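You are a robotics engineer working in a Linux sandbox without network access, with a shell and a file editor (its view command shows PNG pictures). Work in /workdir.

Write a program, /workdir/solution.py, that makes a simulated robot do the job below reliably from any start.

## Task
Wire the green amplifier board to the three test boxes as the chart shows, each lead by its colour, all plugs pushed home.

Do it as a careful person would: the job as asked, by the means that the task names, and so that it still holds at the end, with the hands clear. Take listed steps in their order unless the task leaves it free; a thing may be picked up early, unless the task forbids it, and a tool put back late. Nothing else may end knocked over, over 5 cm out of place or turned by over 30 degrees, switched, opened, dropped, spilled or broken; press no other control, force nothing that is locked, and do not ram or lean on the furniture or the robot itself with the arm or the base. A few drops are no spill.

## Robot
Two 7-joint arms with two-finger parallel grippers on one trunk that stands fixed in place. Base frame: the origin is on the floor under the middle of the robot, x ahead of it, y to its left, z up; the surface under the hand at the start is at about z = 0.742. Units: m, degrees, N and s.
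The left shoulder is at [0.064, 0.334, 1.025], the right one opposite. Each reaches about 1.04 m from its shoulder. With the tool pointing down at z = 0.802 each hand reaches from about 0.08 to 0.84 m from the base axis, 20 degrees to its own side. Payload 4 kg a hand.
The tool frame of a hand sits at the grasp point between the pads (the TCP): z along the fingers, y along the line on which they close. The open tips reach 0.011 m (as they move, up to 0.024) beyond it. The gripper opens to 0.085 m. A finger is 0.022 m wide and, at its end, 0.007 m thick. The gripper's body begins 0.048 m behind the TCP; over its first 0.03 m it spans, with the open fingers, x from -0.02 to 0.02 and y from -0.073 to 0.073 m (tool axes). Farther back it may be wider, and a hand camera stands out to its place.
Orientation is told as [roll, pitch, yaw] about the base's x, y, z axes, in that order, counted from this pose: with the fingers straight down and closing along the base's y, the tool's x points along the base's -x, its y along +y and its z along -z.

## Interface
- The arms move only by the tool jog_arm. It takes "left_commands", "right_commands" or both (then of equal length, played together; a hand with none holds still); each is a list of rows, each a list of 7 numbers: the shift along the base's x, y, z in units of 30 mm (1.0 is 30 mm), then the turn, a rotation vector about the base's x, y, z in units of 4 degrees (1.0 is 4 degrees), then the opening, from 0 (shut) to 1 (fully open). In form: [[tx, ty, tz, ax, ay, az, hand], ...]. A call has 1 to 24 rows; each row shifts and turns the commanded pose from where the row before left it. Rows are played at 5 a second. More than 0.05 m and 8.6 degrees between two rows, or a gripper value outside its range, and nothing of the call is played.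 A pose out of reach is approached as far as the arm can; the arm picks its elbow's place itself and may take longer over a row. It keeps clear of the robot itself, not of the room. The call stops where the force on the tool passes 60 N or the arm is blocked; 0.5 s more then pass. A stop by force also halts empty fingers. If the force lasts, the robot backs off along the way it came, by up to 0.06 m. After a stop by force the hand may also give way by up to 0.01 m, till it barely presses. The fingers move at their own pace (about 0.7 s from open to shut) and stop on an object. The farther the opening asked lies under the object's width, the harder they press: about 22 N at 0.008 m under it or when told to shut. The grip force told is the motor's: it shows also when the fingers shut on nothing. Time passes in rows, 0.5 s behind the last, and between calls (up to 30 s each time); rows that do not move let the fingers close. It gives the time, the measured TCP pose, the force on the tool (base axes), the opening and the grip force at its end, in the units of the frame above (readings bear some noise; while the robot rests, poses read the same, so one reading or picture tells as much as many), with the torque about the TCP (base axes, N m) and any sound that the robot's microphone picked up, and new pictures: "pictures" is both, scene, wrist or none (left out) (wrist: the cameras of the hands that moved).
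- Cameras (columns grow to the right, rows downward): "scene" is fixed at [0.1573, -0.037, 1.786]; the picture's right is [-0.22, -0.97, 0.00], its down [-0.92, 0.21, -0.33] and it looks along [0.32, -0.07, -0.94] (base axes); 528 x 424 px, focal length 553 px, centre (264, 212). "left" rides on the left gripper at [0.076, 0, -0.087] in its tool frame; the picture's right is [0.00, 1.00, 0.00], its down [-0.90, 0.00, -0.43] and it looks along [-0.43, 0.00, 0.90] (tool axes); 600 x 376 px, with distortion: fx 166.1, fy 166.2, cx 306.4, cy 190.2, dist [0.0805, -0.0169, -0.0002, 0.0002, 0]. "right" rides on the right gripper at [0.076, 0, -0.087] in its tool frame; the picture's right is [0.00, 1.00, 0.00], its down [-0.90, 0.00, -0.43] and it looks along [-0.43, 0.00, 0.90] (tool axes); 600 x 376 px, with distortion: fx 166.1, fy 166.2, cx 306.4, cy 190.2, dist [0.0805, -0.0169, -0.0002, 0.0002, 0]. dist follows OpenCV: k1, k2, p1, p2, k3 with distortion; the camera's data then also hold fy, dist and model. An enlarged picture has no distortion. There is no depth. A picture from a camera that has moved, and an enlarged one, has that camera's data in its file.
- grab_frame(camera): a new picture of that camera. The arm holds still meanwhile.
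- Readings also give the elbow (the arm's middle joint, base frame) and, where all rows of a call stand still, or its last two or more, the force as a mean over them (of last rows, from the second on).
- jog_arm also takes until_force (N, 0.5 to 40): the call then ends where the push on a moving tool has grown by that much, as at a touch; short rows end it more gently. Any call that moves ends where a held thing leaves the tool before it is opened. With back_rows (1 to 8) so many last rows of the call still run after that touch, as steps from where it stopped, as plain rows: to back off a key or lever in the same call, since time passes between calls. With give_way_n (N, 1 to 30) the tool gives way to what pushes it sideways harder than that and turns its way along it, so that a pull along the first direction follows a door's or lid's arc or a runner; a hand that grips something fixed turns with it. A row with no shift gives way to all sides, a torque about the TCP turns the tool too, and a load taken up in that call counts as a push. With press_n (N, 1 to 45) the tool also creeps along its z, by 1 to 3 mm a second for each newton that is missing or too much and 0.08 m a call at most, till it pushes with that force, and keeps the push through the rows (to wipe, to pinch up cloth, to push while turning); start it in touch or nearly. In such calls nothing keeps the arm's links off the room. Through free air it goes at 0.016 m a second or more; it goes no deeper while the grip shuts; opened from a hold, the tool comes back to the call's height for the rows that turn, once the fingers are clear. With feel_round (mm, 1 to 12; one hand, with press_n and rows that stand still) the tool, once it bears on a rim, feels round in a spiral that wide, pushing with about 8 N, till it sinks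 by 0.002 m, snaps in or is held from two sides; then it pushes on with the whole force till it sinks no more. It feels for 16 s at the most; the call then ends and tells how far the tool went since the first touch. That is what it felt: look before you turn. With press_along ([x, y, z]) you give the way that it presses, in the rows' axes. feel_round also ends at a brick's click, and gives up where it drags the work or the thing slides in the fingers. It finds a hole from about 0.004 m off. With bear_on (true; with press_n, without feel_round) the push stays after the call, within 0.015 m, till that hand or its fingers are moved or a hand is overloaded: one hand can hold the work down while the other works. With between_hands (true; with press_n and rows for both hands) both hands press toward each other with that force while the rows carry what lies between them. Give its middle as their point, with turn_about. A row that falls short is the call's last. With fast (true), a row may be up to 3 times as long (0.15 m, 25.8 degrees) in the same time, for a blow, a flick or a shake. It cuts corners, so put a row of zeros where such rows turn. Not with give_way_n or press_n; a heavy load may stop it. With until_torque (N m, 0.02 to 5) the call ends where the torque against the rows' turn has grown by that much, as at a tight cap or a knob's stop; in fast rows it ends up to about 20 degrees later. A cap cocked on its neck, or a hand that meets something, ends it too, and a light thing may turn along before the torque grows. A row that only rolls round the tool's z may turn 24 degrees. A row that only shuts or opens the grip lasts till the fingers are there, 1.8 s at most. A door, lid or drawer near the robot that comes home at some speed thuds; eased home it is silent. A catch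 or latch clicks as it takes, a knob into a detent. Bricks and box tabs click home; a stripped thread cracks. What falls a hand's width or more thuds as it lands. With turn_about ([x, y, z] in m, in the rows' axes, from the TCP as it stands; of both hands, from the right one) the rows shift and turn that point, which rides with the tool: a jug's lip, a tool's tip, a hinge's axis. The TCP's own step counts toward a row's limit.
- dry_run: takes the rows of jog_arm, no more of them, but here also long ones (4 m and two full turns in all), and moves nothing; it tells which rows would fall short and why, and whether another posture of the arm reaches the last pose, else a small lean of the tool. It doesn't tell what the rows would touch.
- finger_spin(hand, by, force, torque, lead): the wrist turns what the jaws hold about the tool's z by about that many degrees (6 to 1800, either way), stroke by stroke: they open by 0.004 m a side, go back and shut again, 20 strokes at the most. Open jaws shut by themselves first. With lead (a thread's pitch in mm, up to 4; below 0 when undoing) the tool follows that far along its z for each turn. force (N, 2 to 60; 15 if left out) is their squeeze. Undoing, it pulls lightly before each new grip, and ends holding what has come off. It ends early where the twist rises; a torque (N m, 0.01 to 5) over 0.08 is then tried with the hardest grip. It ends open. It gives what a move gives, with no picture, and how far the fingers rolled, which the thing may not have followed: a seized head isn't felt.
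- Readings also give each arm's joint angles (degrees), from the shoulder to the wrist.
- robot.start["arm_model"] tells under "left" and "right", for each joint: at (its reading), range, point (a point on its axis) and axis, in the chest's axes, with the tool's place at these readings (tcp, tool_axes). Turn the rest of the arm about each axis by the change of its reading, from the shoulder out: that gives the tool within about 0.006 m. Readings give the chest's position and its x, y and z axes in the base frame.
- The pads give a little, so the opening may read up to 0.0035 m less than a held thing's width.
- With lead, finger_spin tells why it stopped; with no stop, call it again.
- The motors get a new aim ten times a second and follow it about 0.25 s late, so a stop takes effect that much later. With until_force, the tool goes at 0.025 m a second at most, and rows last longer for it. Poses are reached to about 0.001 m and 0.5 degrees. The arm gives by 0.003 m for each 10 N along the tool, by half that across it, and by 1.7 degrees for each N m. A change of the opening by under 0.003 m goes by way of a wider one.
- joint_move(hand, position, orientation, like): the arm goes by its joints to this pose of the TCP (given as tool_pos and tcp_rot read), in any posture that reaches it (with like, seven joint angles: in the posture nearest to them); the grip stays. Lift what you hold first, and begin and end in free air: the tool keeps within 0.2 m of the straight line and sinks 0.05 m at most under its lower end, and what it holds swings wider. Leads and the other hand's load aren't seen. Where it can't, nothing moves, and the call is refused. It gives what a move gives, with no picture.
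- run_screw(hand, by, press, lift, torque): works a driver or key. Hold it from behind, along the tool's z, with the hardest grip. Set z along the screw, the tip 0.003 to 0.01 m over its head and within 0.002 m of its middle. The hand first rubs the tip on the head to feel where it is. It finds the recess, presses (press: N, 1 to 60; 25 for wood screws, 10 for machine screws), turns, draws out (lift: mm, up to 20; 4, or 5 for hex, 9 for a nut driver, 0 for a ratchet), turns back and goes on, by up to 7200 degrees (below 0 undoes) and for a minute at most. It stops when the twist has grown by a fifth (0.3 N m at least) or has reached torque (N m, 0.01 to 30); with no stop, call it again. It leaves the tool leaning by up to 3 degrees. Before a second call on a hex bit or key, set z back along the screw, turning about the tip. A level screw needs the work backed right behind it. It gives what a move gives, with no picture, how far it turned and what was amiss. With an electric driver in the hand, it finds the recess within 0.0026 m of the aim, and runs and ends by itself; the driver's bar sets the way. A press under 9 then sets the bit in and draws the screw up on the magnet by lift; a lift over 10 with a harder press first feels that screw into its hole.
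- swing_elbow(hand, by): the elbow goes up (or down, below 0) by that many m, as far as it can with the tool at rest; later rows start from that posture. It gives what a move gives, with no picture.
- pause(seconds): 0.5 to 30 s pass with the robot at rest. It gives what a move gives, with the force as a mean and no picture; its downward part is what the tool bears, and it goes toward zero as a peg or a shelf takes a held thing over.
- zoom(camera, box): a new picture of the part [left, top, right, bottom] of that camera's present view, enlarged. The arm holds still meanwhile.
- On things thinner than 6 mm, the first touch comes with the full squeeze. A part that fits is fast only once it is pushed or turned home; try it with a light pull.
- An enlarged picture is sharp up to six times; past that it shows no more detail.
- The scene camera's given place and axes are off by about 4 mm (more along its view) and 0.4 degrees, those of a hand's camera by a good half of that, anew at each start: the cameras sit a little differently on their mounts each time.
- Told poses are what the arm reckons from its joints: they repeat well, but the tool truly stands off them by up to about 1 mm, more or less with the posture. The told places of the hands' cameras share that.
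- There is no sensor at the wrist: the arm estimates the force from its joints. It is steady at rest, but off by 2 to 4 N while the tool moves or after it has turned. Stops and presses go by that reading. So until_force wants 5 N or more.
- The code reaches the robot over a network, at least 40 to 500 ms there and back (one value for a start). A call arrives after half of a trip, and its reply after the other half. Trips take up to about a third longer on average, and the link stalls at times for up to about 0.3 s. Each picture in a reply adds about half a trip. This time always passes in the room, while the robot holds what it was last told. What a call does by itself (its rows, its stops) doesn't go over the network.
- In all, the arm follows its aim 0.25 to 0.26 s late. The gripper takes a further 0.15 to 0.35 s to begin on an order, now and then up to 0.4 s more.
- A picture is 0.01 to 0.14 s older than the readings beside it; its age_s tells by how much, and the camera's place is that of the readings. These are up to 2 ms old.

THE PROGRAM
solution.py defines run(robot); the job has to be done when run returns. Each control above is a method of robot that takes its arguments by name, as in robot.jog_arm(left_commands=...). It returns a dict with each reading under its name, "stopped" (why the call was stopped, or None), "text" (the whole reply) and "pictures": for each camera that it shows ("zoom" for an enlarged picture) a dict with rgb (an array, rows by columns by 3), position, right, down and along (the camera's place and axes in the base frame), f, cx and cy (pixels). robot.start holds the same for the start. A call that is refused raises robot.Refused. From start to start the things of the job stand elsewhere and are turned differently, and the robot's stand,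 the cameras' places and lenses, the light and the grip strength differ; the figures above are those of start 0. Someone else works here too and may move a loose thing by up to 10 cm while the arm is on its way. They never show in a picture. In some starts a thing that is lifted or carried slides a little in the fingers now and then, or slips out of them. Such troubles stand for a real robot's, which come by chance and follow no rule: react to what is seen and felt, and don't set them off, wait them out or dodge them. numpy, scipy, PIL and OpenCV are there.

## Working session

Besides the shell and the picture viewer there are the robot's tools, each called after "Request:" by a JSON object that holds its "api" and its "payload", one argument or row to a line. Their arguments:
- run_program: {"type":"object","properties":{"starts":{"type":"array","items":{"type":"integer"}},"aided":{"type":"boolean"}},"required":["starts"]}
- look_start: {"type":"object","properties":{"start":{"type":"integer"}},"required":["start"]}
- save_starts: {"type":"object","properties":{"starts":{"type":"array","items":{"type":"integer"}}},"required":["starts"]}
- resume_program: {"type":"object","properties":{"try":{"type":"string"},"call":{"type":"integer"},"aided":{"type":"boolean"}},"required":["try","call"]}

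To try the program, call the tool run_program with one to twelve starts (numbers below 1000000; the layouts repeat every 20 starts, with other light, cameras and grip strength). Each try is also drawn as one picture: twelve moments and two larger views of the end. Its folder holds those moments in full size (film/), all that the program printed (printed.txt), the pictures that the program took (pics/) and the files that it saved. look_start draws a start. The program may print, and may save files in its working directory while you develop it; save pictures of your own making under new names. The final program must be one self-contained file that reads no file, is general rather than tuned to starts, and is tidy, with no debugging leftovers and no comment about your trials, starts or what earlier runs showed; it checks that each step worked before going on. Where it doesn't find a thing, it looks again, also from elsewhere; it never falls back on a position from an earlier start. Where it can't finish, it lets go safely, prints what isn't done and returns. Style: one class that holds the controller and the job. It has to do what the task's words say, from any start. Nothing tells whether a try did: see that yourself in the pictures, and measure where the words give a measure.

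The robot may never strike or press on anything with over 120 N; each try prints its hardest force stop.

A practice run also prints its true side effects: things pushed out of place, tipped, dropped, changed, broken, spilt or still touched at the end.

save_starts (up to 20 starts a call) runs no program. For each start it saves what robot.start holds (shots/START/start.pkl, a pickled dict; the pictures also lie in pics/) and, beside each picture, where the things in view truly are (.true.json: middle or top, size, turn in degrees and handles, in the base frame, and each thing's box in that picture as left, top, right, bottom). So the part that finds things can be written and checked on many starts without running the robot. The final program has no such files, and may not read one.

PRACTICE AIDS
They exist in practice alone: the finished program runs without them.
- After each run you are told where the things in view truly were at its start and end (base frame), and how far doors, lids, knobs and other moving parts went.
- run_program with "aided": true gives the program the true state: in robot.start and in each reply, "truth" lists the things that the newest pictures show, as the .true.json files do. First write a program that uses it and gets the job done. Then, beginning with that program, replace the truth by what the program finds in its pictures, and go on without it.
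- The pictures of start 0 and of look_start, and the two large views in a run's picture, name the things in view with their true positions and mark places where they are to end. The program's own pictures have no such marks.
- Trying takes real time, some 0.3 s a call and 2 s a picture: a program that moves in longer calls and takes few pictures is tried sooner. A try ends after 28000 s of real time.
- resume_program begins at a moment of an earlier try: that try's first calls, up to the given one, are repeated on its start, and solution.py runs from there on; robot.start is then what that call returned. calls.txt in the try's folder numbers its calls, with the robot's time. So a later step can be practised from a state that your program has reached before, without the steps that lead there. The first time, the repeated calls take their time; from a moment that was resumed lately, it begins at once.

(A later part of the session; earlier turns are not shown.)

```bash
cd /workdir && cat src/30_camera.py src/40_survey.py
```

```text
    # ------------------------------------------------------------------ cameras

    @staticmethod
    def project(picture, points):
        """Pixels of base-frame points."""
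        offset = np.asarray(points) - picture["position"]
        depth = np.maximum(offset @ picture["along"], 1e-3)
        x, y = offset @ picture["right"] / depth, offset @ picture["down"] / depth
        if picture.get("dist") is not None:
            square = np.minimum(x * x + y * y, 4.0)
            scale = 1 + picture["dist"][0] * square + picture["dist"][1] * square ** 2
            x, y = x * scale, y * scale
        return np.stack([x * picture["f"] + picture["cx"], y * picture["f"] + picture["cy"]], axis=-1)

    def sample(self, picture, points, image=None):
        """What the picture shows at base-frame points (rows x columns x 3), and where it shows anything."""
        pixels = self.project(picture, points).astype(np.float32)
        height, width = picture["rgb"].shape[:2]
        inside = ((pixels >= 0) & (pixels <= (width - 1, height - 1))).all(axis=-1)
        image = picture["rgb"].astype(np.float32) if image is None else image
        return cv2.remap(image, pixels[..., 0], pixels[..., 1], cv2.INTER_LINEAR, None, cv2.BORDER_REPLICATE), inside

    def camera(self, hand):
        """The hand camera's data at the hand's present pose."""
        first = self.start["pictures"][hand]
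        turn = Rotation.from_euler("xyz", self.start[hand + "_tcp_rot"], degrees=True)
        position, axes = self.pose(hand)
        turn = axes @ (turn.as_matrix() @ FINGERS_DOWN).T
        view = dict(first, position=position + turn @ (first["position"] - self.start[hand + "_tool_pos"]))
        view.update({name: turn @ first[name] for name in ("right", "down", "along")})
        return view

    @staticmethod
    def remounted(picture, error):
        """The picture with its camera shifted and turned by `error`, given in the camera's axes."""
        axes = np.array([picture["right"], picture["down"], picture["along"]]).T
        right, down, along = (axes @ cv2.Rodrigues(error[3:])[0]).T
        return dict(picture, position=picture["position"] + axes @ error[:3], right=right, down=down, along=along)

    def look(self, hand, centre, reach):
        """An enlarged picture of the space within `reach` (m, along x, y, z) of the centre."""
        corners = centre + np.array(np.meshgrid(*[[-1, 1]] * 3)).reshape(3, -1).T * reach
        view = self.camera(hand)
        pixels = self.project(view, corners)
        size = np.array(view["rgb"].shape[1::-1])
        low, high = np.clip(pixels.min(axis=0), 0, size), np.clip(pixels.max(axis=0), 0, size)
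        half = size * np.clip(((high - low) / size).max(), 1 / 6, 0.75) / 2
        middle = np.clip((low + high) / 2, half, size - half)
        box = [int(round(value)) for value in (*(middle - half), *(middle + half))]
        return self.remounted(self.call("zoom", camera=hand, box=box)["pictures"]["zoom"], self.mount[hand])

    @staticmethod
    def grid(centre, half_x, half_y, cell):
        """Points of a level plane round the centre; rows run along x, columns along y."""
        xs = np.arange(-round(half_x / cell), round(half_x / cell) + 1) * cell
        ys = np.arange(-round(half_y / cell), round(half_y / cell) + 1) * cell
        x, y = np.meshgrid(xs, ys, indexing="ij")
        return np.asarray(centre) + np.stack([x, y, 0 * x], axis=-1)

    def to_station(self, points):
        """Base-frame points as (beyond the board's row of sockets, left of its middle)."""
        origin, axes = self.station
        return (np.asarray(points) - origin) @ axes[:, :2]

    def from_station(self, beyond, left, z):
        origin, axes = self.station
        return np.r_[(origin + axes @ [beyond, left, 0])[:2], z]

    # ------------------------------------------------------------------ finding the sockets

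    def find_board(self, picture):
        """Look for a row of six gold rings on green; returns (score, middle of the row, its turn)."""
        cell = 0.002
        points = self.grid((0.52, -0.08, TABLE_Z + BOARD_HEIGHT), 0.25, 0.36, cell)
        top, inside = self.sample(picture, points)
        red, green = np.log(top[..., 0] + 8), np.log(top[..., 1] + 8)
        disc = cv2.getStructuringElement(cv2.MORPH_ELLIPSE, (7, 7)).astype(np.float32)
        around = cv2.getStructuringElement(cv2.MORPH_ELLIPSE, (17, 17)).astype(np.float32)
        around[2:15, 2:15] *= 1 - cv2.getStructuringElement(cv2.MORPH_ELLIPSE, (13, 13))
        brighter = cv2.filter2D(red, -1, disc / disc.sum()) - cv2.filter2D(red, -1, around / around.sum())
        greener = cv2.filter2D(green - red, -1, around / around.sum())
        ring = np.clip(np.minimum(brighter, greener), 0, 0.6) * inside
        best = (0.0, None, 0.0)
        for turn in np.radians(np.arange(-20, 20.1, 1.0)):
            way = np.array([np.cos(turn), -np.sin(turn)]) * PITCH / cell
            row = sum(cv2.warpAffine(ring, np.c_[np.eye(2), (i - 2.5) * way], ring.shape[::-1]) for i in range(6)) / 6
            peak = np.unravel_index(row.argmax(), row.shape)
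            if row[peak] > best[0]:
                best = (row[peak], points[peak], turn)
        return best

    def ring_scores(self, picture, centre, reach, cell):
        """How well each point of a level patch fits the middle of a socket's ring and hole."""
        margin = round(0.011 / cell)
        points = self.grid(centre, reach[0] + margin * cell, reach[1] + margin * cell, cell)
        top, inside = self.sample(picture, points)
        top = cv2.GaussianBlur(np.sqrt(top), (0, 0), 0.0003 / cell)
        gx, gy = cv2.Sobel(top, cv2.CV_32F, 0, 1), cv2.Sobel(top, cv2.CV_32F, 1, 0)
        along, across = (gx * gx - gy * gy).sum(axis=2), 2 * (gx * gy).sum(axis=2)
        strength = (gx * gx + gy * gy).sum(axis=2) + (0.002 * 8 / 0.0003 * cell * 2) ** 2 * 150
        x, y = self.grid((0, 0, 0), margin * cell, margin * cell, cell).transpose(2, 0, 1)[:2]
        radius, angle = np.hypot(x, y), np.arctan2(y, x)
        ring = 0.0085 if centre[2] < TABLE_Z + (BOARD_HEIGHT + BOX_HEIGHT) / 2 else 0.0080
        outer, inner = np.exp(-((radius - ring) / 0.0007) ** 2), np.exp(-((radius - 0.0025) / 0.0007) ** 2)
        weight = 0.6 * outer / outer.sum() + 0.4 * inner / inner.sum()
        score = (cv2.filter2D(along / strength * inside, -1, weight * np.cos(2 * angle))
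                 + cv2.filter2D(across / strength * inside, -1, weight * np.sin(2 * angle)))
        return score[margin:-margin, margin:-margin], points[margin:-margin, margin:-margin]

    def find_ring(self, picture, centre, reach):
        """The middle of the socket within `reach` of the centre, at the centre's height, and its score."""
        score, points = self.ring_scores(picture, centre, (reach, reach), 0.0003)
        peak = np.maximum(score - 0.9 * score.max(), 0)
        if not peak.any():
            return centre, 0.0
        return (points * peak[..., None]).sum(axis=(0, 1)) / peak.sum(), float(score.max())

    def locate_station(self):
        """Find the board and with it the frame of the work place."""
        for x, y in ((0.52, -0.05), (0.45, 0.1), (0.5, -0.15), (0.6, 0.0)):
            if not self.travel("left", (x, y, 1.0), self.attitude(0, 12)):
                continue
            score, middle, turn = self.find_board(self.look("left", np.array([x + 0.03, y - 0.05, 0.78]), (0.17, 0.2, 0)))
            if score > 0.35:
                self.station = (middle, Rotation.from_euler("z", turn).as_matrix())
                self.wall_y = middle[1] - 0.403
                return True
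        return False

    def rings_in_view(self, picture):
        """The sockets that a picture shows, {(row, index): (point, score)}; the index counts from the left."""
        seen = {}
        for i in range(6):
            guess = self.from_station(0, (2.5 - i) * PITCH, TABLE_Z + BOARD_HEIGHT)
            seen["board", i] = self.find_ring(picture, guess, 0.012)
        for box in range(3):
            guess = self.from_station(0.072, (1 - box) * 0.095, TABLE_Z + BOX_HEIGHT)
            cell = 0.0006
            score, points = self.ring_scores(picture, guess, (0.03, 0.025 + PITCH / 2), cell)
            pair = cv2.dilate(score, np.ones((7, 3)))
            half = round(PITCH / 2 / cell)
            pair = pair[:, 2 * half:] + pair[:, :-2 * half]
            middle = points[:, half:-half][np.unravel_index(pair.argmax(), pair.shape)]
            for side in range(2):
                seen["box", 2 * box + side] = self.find_ring(picture, middle + (0, (0.5 - side) * PITCH, 0), 0.006)
        return {name: point for name, (point, score) in seen.items() if score > 0.55}

    def survey(self):
        """Measure the twelve sockets from several sides, and with them how the hands' cameras sit on their mounts."""
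        middle = self.from_station(0.035, 0, TABLE_Z + 0.045)
        sights = []
        for hand in HANDS:
            self.park(OTHER[hand])
            for roll, lean, ahead, height in ((33, LEAN, 0.0, 0.14), (33, 0, 0.03, 0.17), (115, 0, 0.05, 0.17),
                                              (200, 0, 0.04, 0.15), (60, 20, 0.01, 0.19)):
                axes = self.attitude(self.azimuth(hand, middle) + roll, lean)
                if self.travel(hand, middle + height * UP - ahead * self.unit(axes[:, 0] * (1, 1, 0)), axes):
                    picture = self.look(hand, middle, (0.05, 0.135, 0))
                    sights += [(hand, picture, *ring) for ring in self.rings_in_view(picture).items()]
        names = sorted({sight[2] for sight in sights})
        if len(names) < 12:
            return False
        first = np.array([np.median([sight[3] for sight in sights if sight[2] == name], axis=0) for name in names])
        leeway = np.tile([0.0025] * 3 + [0.004] * 3, 2)

        def places(values):
            return first + np.c_[values[14:].reshape(12, 2), np.repeat(values[12:14], 6)]

        def misfits(values):
            points, errors = places(values), [values[:12] / leeway, values[12:14] / 0.001]
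            for hand, picture, name, point in sights:
                view = self.remounted(picture, values[6 * HANDS.index(hand):][:6])
                pixels = self.project(view, points[names.index(name)]) - self.project(picture, point)
                errors.append(pixels * np.linalg.norm(point - picture["position"]) / picture["f"] / 0.0012)
            return np.concatenate(errors)

        values = least_squares(misfits, np.zeros(38), loss="soft_l1", x_scale=0.001, max_nfev=15).x
        self.note("calibration", values[:14] * 1000, len(sights), np.percentile(np.abs(misfits(values)[14:]) * 1.2, [50, 90, 100]))
        for hand, error in zip(HANDS, values[:12].reshape(2, 6)):
            self.mount[hand] = self.mount[hand] + error
        self.sockets = dict(zip(names, places(values)))
        return True
```

```bash
cd /workdir && cat src/80_plug.py src/90_job.py
```

```text
    # ------------------------------------------------------------------ plugging in

    def tip(self, hand):
        """Where the tip of the held plug's pin is."""
        middle, way = self.in_hand[hand]
        position, axes = self.pose(hand)
        return position + axes @ (middle - (BODY / 2 + PIN) * way)

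    def plugging_pose(self, hand, tip):
        """The pose in which the held plug stands upright with its tip at this place."""
        middle, way = self.in_hand[hand]
        axes = self.easy(hand, tip, LEAN, self.roll)
        axes = self.aligning(axes @ way, UP) @ axes
        return tip - axes @ (middle - (BODY / 2 + PIN) * way), axes

    def choose_roll(self, hand, name, attempt):
        """Turned to the left, the hand throws the slack cable away from a box's socket; but it needs room on its right."""
        roomy = name[0] == "box" and name[1] > 0 and all(row != "box" or index < name[1] for row, index in self.filled)
        for less in (0, 7, 14, 21, 28, 35):
            self.roll = ((35, 15, 45) if roomy else (0, -10, 10))[attempt % 3] - less
            position, axes = self.plugging_pose(hand, self.sockets[name])
            postures = self.postures(hand, position - 0.05 * axes[:, 2], axes)
            if not roomy or postures and self.clearance(hand, postures[0]) > 0.012:
                return

    def bring_tip(self, hand, socket, offset, step):
        """Stand the held plug upright with its tip near a socket; the other hand follows if it holds the lead."""
        goals = {hand: self.plugging_pose(hand, socket + offset)}
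        if self.holds[OTHER[hand]]:
            position = socket + (0.08, 0.15 * SIDE[OTHER[hand]], 0.14)
            goals[OTHER[hand]] = (position, self.carrying(OTHER[hand], position))
        return self.carry(goals, step)

    @staticmethod
    def meet(sights):
        """The point nearest to the rays (eye, point)."""
        across = [np.eye(3) - np.outer(point - eye, point - eye) / np.sum((point - eye) ** 2) for eye, point in sights]
        return np.linalg.solve(sum(across), sum(a @ eye for a, (eye, _) in zip(across, sights)))

    def sight_socket(self, picture, socket, reach):
        """The ray (eye, point) on which a picture shows the socket, in a list that is empty if it is hidden, and its score."""
        ring, score = self.find_ring(picture, socket, reach)
        self.note("ring", (ring - socket) * 1000, score)
        seen = score > 0.55 or score > 0.25 and np.linalg.norm(ring - socket) < 0.002
        return [(picture["position"], ring)] * int(seen), score

    def aim(self, hand, colour, name):
        """Bring the held plug over a socket, measuring both anew. Returns the socket's place, or None, and how bare it is."""
        socket, bare = self.sockets[name], 0.0
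        side = self.easy(hand, socket, LEAN, self.roll)[:, 1]
        for ahead, aside in ((0.04, 0), (0.01, 0.03), (0.02, -0.03)):
            if not self.bring_tip(hand, socket, ahead * np.cross(side, UP) + aside * side + 0.085 * UP, 0.025):
                return None, bare
            high, bare = self.sight_socket(self.look(hand, socket, (0.028, 0.028, 0)), socket, 0.017)
            if high:
                socket = high[0][1]
                break
        if not (self.bring_tip(hand, socket, 0.06 * UP, 0.02) and self.bring_tip(hand, socket, 0.01 * UP, 0.012)):
            return None, bare
        picture = self.look(hand, socket + 0.03 * UP, (0.01, 0.01, 0.036))
        low, score = self.sight_socket(picture, socket, 0.006)
        if low:
            socket = self.meet(high + low) if high else low[0][1]
        self.sockets[name] = np.r_[socket[:2], self.sockets[name][2]]
        return socket if self.check_grip(hand, colour, picture) else None, max(bare, score)

    def brush_cables_off(self, hand, socket):
        """Draw the pin just over the panel, past the socket and out to four sides, so that no cable stays under the rim."""
        self.shift(hand, socket + (0.009, 0, 0.005) - self.tip(hand))
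        self.shift(hand, -0.008 * UP, step=0.001, until_force=5)
        touched = self.tip(hand)[2]
        centre = np.r_[socket[:2], touched - 2 * CABLE_RADIUS * (touched > socket[2] + 0.0024) + 0.0008]
        self.shift(hand, 0.015 * UP)
        for way in np.array([(1, 1, 0), (-1, -1, 0), (-1, 1, 0), (1, -1, 0)]) / np.sqrt(2):
            stroke = centre + 0.0045 * np.cross(UP, way) + np.outer(np.linspace(-0.01, 0.027, 9), way)
            places = [self.tip(hand), stroke[0] + 0.018 * UP, stroke[0] + 0.006 * UP, stroke[0], *stroke,
                      stroke[-1] + 0.018 * UP]
            self.steps(hand, np.diff(places, axis=0))
        self.shift(hand, socket + 0.018 * UP - self.tip(hand), step=0.015)
        self.shift(hand, -0.008 * UP)

    def enter(self, hand, colour, socket):
        """Lower the pin into the socket's mouth. A small miss along the line of sight can't be seen, so it is felt for."""
        ahead = self.unit(self.pose(hand)[1][:, 2] * (1, 1, 0))
        for nudge in (0, 0.002, -0.002, 0.004, -0.004):
            if not self.bring_tip(hand, socket, nudge * ahead + 0.005 * UP, 0.005):
                return False
            self.shift(hand, (socket + nudge * ahead - self.tip(hand)) * (1, 1, 0) - 0.012 * UP, step=0.002, until_force=9)
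            self.note("depth", (socket - self.tip(hand))[2])
            if not self.holds[hand] or (socket - self.tip(hand))[2] > 0.0026:
                return bool(self.holds[hand])
            self.shift(hand, 0.012 * UP, step=0.004)
            if not self.grip_is_fit(hand, colour, socket):
                return False
        return False

    def grip_is_fit(self, hand, colour, socket):
        """Whether the hand over a socket still holds its plug fit for plugging in."""
        return bool(self.holds[hand]) and self.check_grip(hand, colour, self.look(hand, socket + 0.03 * UP, (0.01, 0.01, 0.036)))

    def stands_proud(self, hand, colour, socket):
        """How far the plug in a socket is from home, as the hand's camera sees it; None if it shows no plug."""
        picture = self.look(hand, socket + 0.022 * UP, (0.012, 0.012, 0.03))
        side = self.unit(np.cross(UP, socket - picture["position"]))
        plug = max((self.fit_plug([picture], colour, Plug(0, socket + (BODY / 2 + proud) * UP, UP),
                                  [0.002 * UP, 0.0007 * side], [0.02 * side], bool(self.holds[hand]))
                    for proud in (0, 0.004, 0.008)), key=lambda fit: fit.score)
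        self.note("stands", plug.score, plug.middle - socket - BODY / 2 * UP)
        return plug.middle[2] - BODY / 2 - socket[2] if plug.score > 0.26 else None

    def press_home(self, hand, colour, socket):
        """Push the entered plug till it snaps in. Returns how far from home it is then seen to be, or None."""
        for force in (21, 27):
            if not self.snapped:
                self.steps(hand, np.zeros((10, 3)), press_n=force, press_along=[0, 0, -1])
                self.note("pressed", force, (socket - self.tip(hand))[2], self.snapped)
        for _ in range(3):
            if self.force(hand)[2] > 6:
                self.steps(hand, [0.0004 * self.force(hand)[2] * UP])
        return self.stands_proud(hand, colour, socket)

    def plug_in(self, hand, colour, name, attempt):
        """Push the held plug home in a socket and let go. Returns whether it is in; if not, it is drawn out."""
        self.choose_roll(hand, name, attempt)
        self.note("roll", self.roll)
        self.snapped = False
        socket, bare = self.aim(hand, colour, name)
        if socket is not None and (bare < 0.7 or attempt > 0):
            self.brush_cables_off(hand, socket)
            socket = socket if self.grip_is_fit(hand, colour, socket) else None
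        if socket is not None and self.enter(hand, colour, socket):
            proud = self.press_home(hand, colour, socket)
            home = self.snapped if proud is None else proud < (0.0013 if self.snapped else 0.0008)
            # A plug that has snapped into a box would lift the box if it were drawn out.
            if home or self.snapped and (attempt > 4 or name[0] == "box"):
                self.filled[name] = home
                self.grip(hand, 0.024)
                self.shift(hand, -0.05 * self.pose(hand)[1][:, 2], step=0.015)
                self.park(hand)
                return True
        self.rise(hand, 0.125, step=0.005)
        return False

    def unplug(self, hand, colour, name):
        """Take a plug out of its socket again. Returns whether the hand has it."""
        self.park(OTHER[hand])
        self.opening[hand] = 0.024 / 0.085
        plug = Plug(1.0, self.sockets[name] + BODY / 2 * UP, UP)
        axes = self.easy(hand, plug.middle, LEAN)
        goal = self.tcp_for(plug, axes)
        if not (self.travel(hand, goal - 0.14 * axes[:, 2], axes) and self.jog({hand: (goal - 0.04 * axes[:, 2], axes)}, 0.02)
                and self.jog({hand: (goal, axes)}, 0.005, until_force=8)):
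            return False
        if not 0.0095 < self.grip(hand, 0) < 0.0135:
            self.grip(hand, 0.024)
            self.shift(hand, -0.05 * axes[:, 2], step=0.015)
            return False
        self.keep_grip(hand, plug)
        self.holds[hand] = "upright"
        self.shift(hand, 0.035 * UP, step=0.003)
        del self.filled[name]
        return True

    def note(self, *words):
        pass

    # ------------------------------------------------------------------ the job

    def next_step(self, colour, board, box, failures):
        """Do what the lead needs next. Returns the step and whether it worked."""
        holders = [hand for hand in HANDS if self.holds[hand]]
        poor = [hand for grip in ("across", "askew") for hand in HANDS if self.holds[hand] == grip]
        if board in self.filled:
            if self.holds["right"] == "upright":
                return "box", self.plug_in("right", colour, box, failures["box"])
            self.grip("right", 0.03)
            return "unplug", self.unplug("left", colour, board)
        if not holders:
            return "pick", self.pick(colour)
        if len(holders) == 1:
            if failures["take"] % 3 == 2:
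                self.lay_down(holders[0])
                return "take", False
            return "take", self.take_hanging(OTHER[holders[0]], colour, failures["take"])
        if poor:
            return "let go", self.let_hang(poor[0])
        return "board", self.plug_in("left", colour, board, failures["board"])

    def wire(self, colour, board, box):
        """Bring one lead into its two sockets, the board's first. Returns whether both plugs are home."""
        failures = Counter()
        self.tried_grips = []
        for _ in range(40):
            step, worked = self.next_step(colour, board, box, failures)
            self.note("STEP", colour, step, worked, self.holds)
            if box in self.filled:
                return self.filled[board] and self.filled[box]
            if not worked:
                failures[step] += 1
                self.overview = []
                for hand in HANDS:
                    if not self.holds[hand]:
                        self.park(hand)
                if failures[step] >= 7:
                    break
        self.let_go(board in self.filled)
        return False

    def let_go(self, plugged):
        """Put down what the hands hold."""
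        if all(self.holds.values()):
            self.side_by_side("right")
            self.grip("right", 0.05)
        for hand in HANDS:
            if self.holds[hand] and not plugged:
                self.lay_down(hand)
            self.grip(hand, 0.05)
            self.park(hand)

    def work(self):
        position, axes = self.pose("right")
        self.travel("right", (position[0], max(position[1], -0.3), 1.12), axes)
        self.park("right")
        if not (self.locate_station() and self.survey()):
            undone = ["all leads: the sockets were not found"]
        elif not (leads := self.read_chart()):
            undone = ["all leads: the chart could not be read"]
        else:
            # From left to right; but a lead that spans the others' sockets would sag onto them, so it comes last.
            leads.sort(key=lambda lead: (abs(lead[1] - lead[2]) > 2, lead[2]))
            undone = [f"the {colour} lead" for colour, board, box in leads
                      if not self.wire(colour, ("board", board), ("box", box))]
        for hand in HANDS:
            self.park(hand)
        print("Not done: " + ", ".join(undone) if undone else "All six leads are plugged in.")


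def run(robot):
    Wiring(robot).work()
```

```bash
cd /workdir && cat src/50_plugs.py src/60_pick.py
```

```text
    # ------------------------------------------------------------------ finding plugs

    @staticmethod
    def unit(vectors):
        return vectors / np.linalg.norm(vectors, axis=-1, keepdims=True)

    @staticmethod
    def likeness(picture, colour):
        """For each pixel, from 0 to 1, how well it suits a lead of this colour."""
        image = np.log(cv2.GaussianBlur(picture["rgb"].astype(np.float32), (0, 0), 1.0) + 6)
        red, green, blue = image.transpose(2, 0, 1)
        brightest, darkest = image.max(axis=2), image.min(axis=2)
        light = brightest - np.percentile(brightest, 85)
        tint = brightest - darkest
        margin = {"red": (red - np.maximum(green, blue) - 0.45) / 0.25,
                  "yellow": (np.minimum(red, green) - blue - 0.45) / 0.3,
                  "green": (green - np.maximum(red, blue) - 0.18) / 0.17,
                  "blue": (blue - np.maximum(red, green) - 0.22) / 0.18,
                  "black": np.minimum((-light - 0.55) / 0.3, (0.55 - tint) / 0.2),
                  "white": np.minimum((light + 0.9) / 0.3, (0.3 - tint) / 0.1)}[colour]
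        return np.clip(margin, 0, 1)

    @staticmethod
    def gradients(image, blur):
        """Products xx, xy and yy of the colour gradient, scaled so that they don't depend on the blur."""
        smooth = cv2.GaussianBlur(np.sqrt(image.astype(np.float32)), (0, 0), blur)
        gx, gy = (cv2.Sobel(smooth, cv2.CV_32F, *order, scale=blur / 8) for order in ((1, 0), (0, 1)))
        return np.dstack([(gx * gx).sum(axis=2), (gx * gy).sum(axis=2), (gy * gy).sum(axis=2)])

    @staticmethod
    def outline(gripped=False):
        """Short strokes on a plug's outline, as (along the axis, to the side, toward the eye) from its middle."""
        tip, front, back = -BODY / 2 - PIN, -BODY / 2, BODY / 2
        around = np.radians(np.linspace(-65, 65, 17))
        arc = np.c_[0 * around, np.sin(around), np.cos(around)]
        lines = [(tip, 0, 0) + 0.0009 * arc[2::4], (front, 0, 0) + BODY_RADIUS * arc,
                 (back - 0.0004, 0, 0) + BODY_RADIUS * arc[::4]]
        flanks = (((tip + 0.0003, 0.001), (tip + 0.0025, PIN_RADIUS), 2),
                  ((tip + 0.003, PIN_RADIUS), (front - 0.005, PIN_RADIUS), 5),
                  ((front + 0.001, BODY_RADIUS), (front + 0.007 if gripped else back - 0.001, BODY_RADIUS), 9),
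                  ((back + 0.003, 0.00355), (back + TAIL, 0.0025), 6),
                  ((back + TAIL + 0.001, CABLE_RADIUS), (back + TAIL + 0.007, CABLE_RADIUS), 3))
        lines += [np.linspace((*start, 0), (*end, 0), count) * (1, side, 1)
                  for start, end, count in flanks for side in (-1, 1)]
        return np.concatenate([np.stack([line[:-1], line[1:]], axis=1) for line in lines])

    def plug_scores(self, picture, gradients, likeness, strokes, middles, ways, faint):
        """How well plugs at these poses fit a picture; edges count fully when they are well above `faint`."""
        side = self.unit(np.cross(ways, picture["position"] - middles))
        frames = np.stack([ways, side, np.cross(side, ways)], axis=1)
        ends = middles[:, None, None] + strokes @ frames[:, None]
        dx, dy = self.unit(np.diff(self.project(picture, ends), axis=2)[:, :, 0] + 1e-9).transpose(2, 0, 1)
        products, inside = self.sample(picture, ends.mean(axis=2), gradients)
        xx, xy, yy = products.transpose(2, 0, 1)
        across = np.sqrt(np.maximum(xx * dy * dy - 2 * xy * dx * dy + yy * dx * dx, 0))
        along = np.sqrt(np.maximum(xx * dx * dx + 2 * xy * dx * dy + yy * dy * dy, 0))
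        shape = (inside * (across - along) / (across + along + faint)).mean(axis=1)
        within = [(s, y, 0.005) for s in (-0.012, -0.004, 0.004, 0.011) for y in (-0.003, 0, 0.003)]
        within += [(s, 0, 0.002) for s in (0.019, 0.023, 0.028)]
        beside = [(s, y * sign, 0) for s, y in ((-0.022, 0.005), (-0.028, 0.005), (0.022, 0.006), (0.029, 0.005))
                  for sign in (-1, 1)]
        skin, backdrop = (self.sample(picture, middles[:, None] + np.array(spots) @ frames, likeness)[0].mean(axis=1)
                          for spots in (within, beside))
        return shape * skin * (1 - 0.25 * backdrop)

    def plug_rater(self, pictures, colour, near, blur, faint, gripped=False):
        """A function that scores poses (middles, ways) of a plug in each of the pictures."""
        strokes, views = self.outline(gripped), []
        for picture in pictures:
            scale = picture["f"] / np.linalg.norm(near - picture["position"])
            likeness = np.maximum(self.likeness(picture, colour), 0.6 * gripped)
            views.append((picture, self.gradients(picture["rgb"], max(1.0, blur * scale)), likeness))
        return lambda middles, ways: np.array([self.plug_scores(*view, strokes, middles, ways, faint) for view in views])

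    def fit_plug(self, pictures, colour, guess, shift, turn, gripped=False):
        """The pose near the guess that best fits all pictures. The rows of `shift` and `turn` span its leeway."""
        leeway = np.block([[np.array(shift), np.zeros((len(shift), 3))], [np.zeros((len(turn), 3)), np.array(turn)]])
        mean, spread = np.zeros(len(leeway)), np.eye(len(leeway))

        def poses(steps):
            values = np.r_[guess.middle, guess.way] + steps @ leeway
            return values[:, :3], self.unit(values[:, 3:])

        for blur, faint, rounds in ((0.0009, 0.6, 7), (0.0002, 1.5, 12)):
            rate = self.plug_rater(pictures, colour, guess.middle, blur, faint, gripped)
            for _ in range(rounds):
                steps = self.random.multivariate_normal(mean, spread, 300)
                best = steps[np.argsort(0.001 * (steps ** 2).sum(axis=1) - rate(*poses(steps)).mean(axis=0))[:30]]
                spread = 0.25 * spread + 0.75 * (best - mean).T @ (best - mean) / len(best)
                mean = best.mean(axis=0)
            spread = 2 * spread
        middles, ways = poses(mean[None])
        score = self.plug_rater(pictures, colour, guess.middle, 0.0002, 0.25, gripped)(middles, ways).min()
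        return Plug(score, middles[0], ways[0])

    def triangulate_plug(self, sights, colour, centre, reach):
        """The plug within `reach` of the centre that best fits two sights: (picture, rough poses in it)."""
        pictures = [picture for picture, _ in sights]
        rate = self.plug_rater(pictures, colour, centre, 0.0009, 0.6)
        depths, tips = (values.reshape(-1, 1) for values in
                        np.meshgrid(np.arange(-reach, reach, 0.002), np.radians(np.arange(-60, 61, 12))))
        rough = []
        for picture, guesses in sights:
            for guess in guesses:
                ray = self.unit(guess.middle - picture["position"])
                middles = guess.middle + ((centre - guess.middle) @ ray + depths) * ray
                ways = np.cos(tips) * self.unit(guess.way - (guess.way @ ray) * ray) + np.sin(tips) * ray
                scores = rate(middles, ways).min(axis=0)
                rough.append(Plug(scores.max(), middles[scores.argmax()], ways[scores.argmax()]))
        fits = [self.fit_plug(pictures, colour, guess, np.eye(3) * 0.002, np.eye(3) * 0.1)
                for guess in self.distinct(rough, 0.004)[:2]]
        return max(fits, key=lambda fit: fit.score, default=Plug(0.0, centre, UP))

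    @staticmethod
    def distinct(plugs, apart):
        """The plugs, best first, without those that lie close to a better one and point the same way."""
        kept = []
        for plug in sorted(plugs, key=lambda plug: -plug.score):
            if all(np.linalg.norm(plug.middle - known.middle) > apart or plug.way @ known.way < 0.9 for known in kept):
                kept.append(plug)
        return kept

    def scan_plugs(self, picture, colour, points, turns, count):
        """Rough poses of plugs that lie in a plane, given as a 1 mm grid, turned from its first axis by `turns`."""
        flat, inside = self.sample(picture, points)
        likeness = self.sample(picture, points, self.likeness(picture, colour))[0] * inside
        if likeness.sum() < 100:
            return []
        xx, xy, yy = self.gradients(flat, 1.0).transpose(2, 0, 1)
        edges = [cv2.GaussianBlur(part * inside / (xx + yy + 0.1), (0, 0), 0.6) for part in (yy - xx, 2 * xy)]
        strokes = self.outline()[..., :2] * 1000
        body = np.array([[s, y] for s in range(-12, 13) for y in range(-4, 5)])
        scores = []
        for turn in turns:
            rotation = np.array([[np.cos(turn), np.sin(turn)], [-np.sin(turn), np.cos(turn)]])
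            steps = np.diff(strokes @ rotation, axis=1)[:, 0]
            angles = 2 * np.arctan2(steps[:, 1], steps[:, 0])
            kernels = np.zeros((3, 71, 71), np.float32)
            for kernel, places, weights in zip(kernels, (strokes.mean(axis=1),) * 2 + (body,),
                                               (-np.cos(angles), -np.sin(angles), 1.0)):
                np.add.at(kernel, tuple(np.round(places @ rotation + 35).astype(int).T), weights / len(places))
            first, second, skin = (cv2.filter2D(image, -1, kernel) for image, kernel in zip(edges + [likeness], kernels))
            scores.append((first + second) * skin)
        score, best_turn = np.max(scores, axis=0), np.array(turns)[np.argmax(scores, axis=0)]
        peaks = np.argwhere((score == cv2.dilate(score, np.ones((11, 11)))) & (score > 0.12))
        axes = np.array([points[1, 0] - points[0, 0], points[0, 1] - points[0, 0]])
        ways = self.unit(np.dstack([np.cos(best_turn), np.sin(best_turn)]) @ axes)
        plugs = [Plug(score[i, j], points[i, j], ways[i, j]) for i, j in peaks]
        return sorted(plugs, key=lambda plug: -plug.score)[:count]

    def fit_lying(self, pictures, colour, guess, propped):
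        """Fit a plug that lies level at the guess's height or, if `propped`, may also be raised and tipped."""
        shift, turn = [*np.eye(3)[:2] * 0.002], [np.cross(UP, guess.way) * 0.08]
        if propped:
            shift, turn = shift + [0.007 * self.unit(guess.middle - pictures[0]["position"])], turn + [0.25 * UP]
        return self.fit_plug(pictures, colour, guess, shift, turn)

    def lying_plugs(self, picture, colour, centre, reach, propped=False):
        """The plugs of a colour that lie within `reach` (x, y) of the centre, at about its height; best first."""
        points = self.grid(centre, reach[0] + 0.03, reach[1] + 0.03, 0.001)
        plugs = [max((self.fit_lying([picture], colour, guess._replace(way=sign * guess.way), propped) for sign in (1, -1)),
                     key=lambda fit: fit.score)
                 for guess in self.scan_plugs(picture, colour, points, np.radians(np.arange(0, 360, 7.5)), 4)]
        return self.distinct([plug for plug in plugs if plug.score > 0.38], 0.009)

    def hanging_guesses(self, picture, colour, centre, reach):
        """Rough poses of plugs that hang, pin down, within `reach` of the centre; they are right but for their depth."""
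        ray = centre - picture["position"]
        side = self.unit(np.cross(UP, ray))
        up = self.unit(np.cross(ray, side))
        flat = self.grid((0, 0, 0), reach + 0.03, reach + 0.02, 0.001)
        guesses = []
        for scale in (0.86, 1.0, 1.16):
            for stretch in (1.03, 1.2, 1.55):
                points = picture["position"] + scale * (ray + flat[..., :1] * up / stretch + flat[..., 1:2] * side)
                guesses += self.scan_plugs(picture, colour, points, np.radians(np.arange(-72, 73, 8)), 2)
        distance = np.linalg.norm(ray)
        return self.distinct([guess._replace(middle=picture["position"] + distance * self.unit(guess.middle - picture["position"]))
                              for guess in guesses], 0.004)[:4]

    # ------------------------------------------------------------------ picking a lead up

    def look_over(self, hand, turn):
        """Take pictures of the hand's side of the table; each turn takes them from another place."""
        beyond, left = [(-0.06, 0.2), (-0.1, 0.26), (0.02, 0.14), (0.08, 0.22)][turn]
        position = self.from_station(beyond, SIDE[hand] * left, TABLE_Z + 0.27)
        self.park(OTHER[hand])
        if self.travel(hand, position, self.easy(hand, position, 10)):
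            for left in (0.3, 0.0) if hand == "left" else (-0.26,):
                for beyond in (-0.11, 0.11):
                    centre = self.from_station(beyond, left, TABLE_Z + BODY_RADIUS)
                    self.overview.append((self.look(hand, centre, (0.13, 0.17, 0)), centre))

    def level(self, point):
        """How high over the table a thing lies at this place."""
        beyond, left = self.to_station(point)
        if abs(left) < 0.125 and -0.085 < beyond < 0.025:
            return BOARD_HEIGHT
        return BOX_HEIGHT if abs(left) < 0.135 and 0.045 < beyond < 0.155 else 0.0

    def spot_lead(self, colour):
        """Roughly where a plug of this colour lies, or None. Looks anew, from elsewhere, if the overview shows none."""
        for turn in range(4):
            if not self.overview:
                for hand in HANDS:
                    self.look_over(hand, turn)
            for propped, height in product((False, True), (0.0, BOARD_HEIGHT, BOX_HEIGHT)):
                plugs = [plug for picture, centre in self.overview if height == 0 or abs(self.to_station(centre)[1]) < 0.1
                         for plug in self.lying_plugs(picture, colour, centre + height * UP, (0.11, 0.15), propped)
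                         if (propped or self.level(plug.middle) == height) and self.to_station(plug.middle)[0] < 0.22
                         and self.times_tried(plug.middle, 0.02) < 3]
                if plugs:
                    return max(plugs, key=lambda plug: plug.score - 0.1 * self.times_tried(plug.middle, 0.06))
            self.overview = []
            for hand in HANDS * (turn == 1):
                self.shake_off(hand)
        return None

    def times_tried(self, point, within):
        return sum(np.linalg.norm(point - tried) < within for tried in self.tried_grips)

    def crowding(self, picture, plug, along):
        """What speaks against gripping a lying plug at `along` from its middle."""
        side = self.unit(np.cross(UP, plug.way))
        flat = self.grid((along, 0, 0), 0.012, 0.025, 0.001)
        points = plug.middle + flat[..., :1] * plug.way + flat[..., 1:2] * side
        shares = [self.sample(picture, points, self.likeness(picture, colour))[0] for colour in COLOURS]
        taken = np.max([share - np.percentile(share, 30) for share in shares], axis=0)
        under_fingers = max(taken[:, 7:18].mean(), taken[:, -18:-7].mean())
        spot = plug.middle + along * plug.way
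        beyond, left = self.to_station(spot)
        room = min(np.hypot(max(0, abs(left) - 0.135), max(0, -0.085 - beyond)), left + 0.39, 0.46 - left)
        return (under_fingers + 3 * max(0, 0.07 - room) + 1200 * along ** 2 - 0.3 * plug.score
                + 0.2 * self.times_tried(spot, 0.004) + 0.1 * self.times_tried(spot, 0.015))

    @staticmethod
    def pinching(spot, axes, short=0.0):
        """The pose in which the fingertips reach just past a spot on a lying plug's axis, or stand `short` of that."""
        return spot - (0.0205 + 0.008 * np.abs(axes[2, :2]).sum() + short) * axes[:, 2], axes

    def pick_attitude(self, hand, spot, way):
        """Fingers down across a plug, turned and tipped so that the arm can take it and lift it; None if it can't."""
        heading = np.degrees(np.arctan2(way[1], way[0]))

        def effort(axes):
            position = self.pinching(spot, axes)[0]
            for q in self.postures(hand, position, axes)[:1]:
                high = self.follow(hand, q, (position + 0.3 * UP, axes))
                if high is not None and self.clearance(hand, q) > 0.003:
                    return (self.discomfort(hand, q) + self.discomfort(hand, high) + 10 * (1 + axes[2, 2])
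                            + 0.15 * np.abs(q - self.joints(hand)).max())
            return np.inf

        for tip in (0, 7, 10, 13, 16, 20):
            off_wall = Rotation.from_rotvec(-tip * np.sign(way[0]) * self.unit(way * (1, 1, 0)), degrees=True).as_matrix()
            choices = [off_wall @ self.attitude(heading + roll, lean) for roll in (0, 180) for lean in (0, -10, 10)]
            efforts = [effort(axes) for axes in choices]
            if min(efforts) < np.inf:
                return choices[np.argmin(efforts)]
        return None

    def pick(self, colour):
        """Find the lead, take it across one of its plugs and lift it clear. Returns whether a hand has it."""
        rough = self.spot_lead(colour)
        if rough is None:
            return False
        hand = "left" if self.to_station(rough.middle)[1] > 0 else "right"
        self.park(OTHER[hand])
        self.opening[hand] = 0.019 / 0.085
        position = rough.middle + 0.16 * UP
        position[1] = max(position[1], self.wall_y + 0.13)
        if not self.travel(hand, position, self.easy(hand, position, 0)):
            self.tried_grips.append(rough.middle)
            return False
        picture = self.look(hand, rough.middle, (0.075, 0.075, 0))
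        plugs = (self.lying_plugs(picture, colour, rough.middle, (0.06, 0.06), rough.way[2] != 0)
                 or self.lying_plugs(picture, colour, rough.middle, (0.06, 0.06), True))
        if not plugs:
            self.tried_grips.append(rough.middle)
            return False
        plug, along = min(product(plugs, (0, -0.005, 0.005, -0.01, 0.01, -0.015, 0.015)),
                          key=lambda grip: self.crowding(picture, *grip))
        self.tried_grips.append(plug.middle + along * plug.way)
        if not self.take_lying(hand, colour, plug, along, picture):
            self.draw_out(hand, colour, min(plugs, key=lambda plug: self.crowding(picture, plug, PIN_GRIP)), picture)
            return False
        self.tried_grips = []
        if not (self.shift(hand, 0.06 * UP, step=0.012) and self.rise(hand, 0.34, step=0.025)):
            return False
        return self.lift_high(hand)

    def take_lying(self, hand, colour, plug, along, first_picture):
        """Come down over a lying plug, look at it once more, and grip it at `along` from its middle."""
        width = 2 * (PIN_RADIUS if along == PIN_GRIP else BODY_RADIUS)
        self.opening[hand] = (width + 0.007) / 0.085
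        spot = plug.middle + along * plug.way
        axes = self.pick_attitude(hand, spot, plug.way)
        if axes is None or not (self.rise(hand, 0.12) and self.travel(hand, *self.pinching(spot, axes, 0.125))
                                and self.jog({hand: self.pinching(spot, axes, 0.055)})):
            return False
        propped = plug.way[2] != 0
        pictures = [self.look(hand, plug.middle, (0.04, 0.04, 0))] + [first_picture] * int(propped)
        plug = self.fit_lying(pictures, colour, plug, propped)
        self.note("lying", plug, along)
        if plug.score < 0.3:
            return False
        spot = plug.middle + along * plug.way
        goal = self.pinching(np.r_[spot[:2], max(spot[2], TABLE_Z + BODY_RADIUS)], axes)[0]
        # Onto a pin the fingers slide from the front, pushing back what lies next to it.
        run_up = 0.025 * (along == PIN_GRIP) * self.unit(plug.way * (1, 1, 0))
        self.jog({hand: (goal - run_up - 0.02 * axes[:, 2], axes)}, 0.01, until_force=10)
        self.jog({hand: (goal - run_up + 0.004 * propped * axes[:, 2], axes)}, 0.005, until_force=8)
        if run_up.any():
            self.shift(hand, run_up, step=0.005, until_force=8)
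        if self.pose(hand)[0][2] > goal[2] + 0.002:
            return False
        if not width - 0.003 < self.grip(hand, 0) < width + 0.0016:
            self.grip(hand, width + 0.007)
            return False
        self.holds[hand], self.in_hand[hand] = "across", (axes.T @ (plug.middle - goal), axes.T @ plug.way)
        return True

    def draw_out(self, hand, colour, plug, picture):
        """Draw a plug that lies too close to other things to a freer place, by its pin."""
        level = self.unit(plug.way * (1, 1, 0))
        shifts = [-0.05 * Rotation.from_euler("z", turn, degrees=True).apply(level) for turn in (0, -35, 35, -70, 70)]
        by = min(shifts, key=lambda by: self.crowding(picture, plug._replace(middle=plug.middle + by), 0) + 8 * by @ level)
        if self.take_lying(hand, colour, plug, PIN_GRIP, picture):
            self.steps(hand, [0.006 * UP] * 2 + [by / 5] * 5 + [-0.005 * UP] * 2, until_force=12)
            self.grip(hand, 0.012)
```

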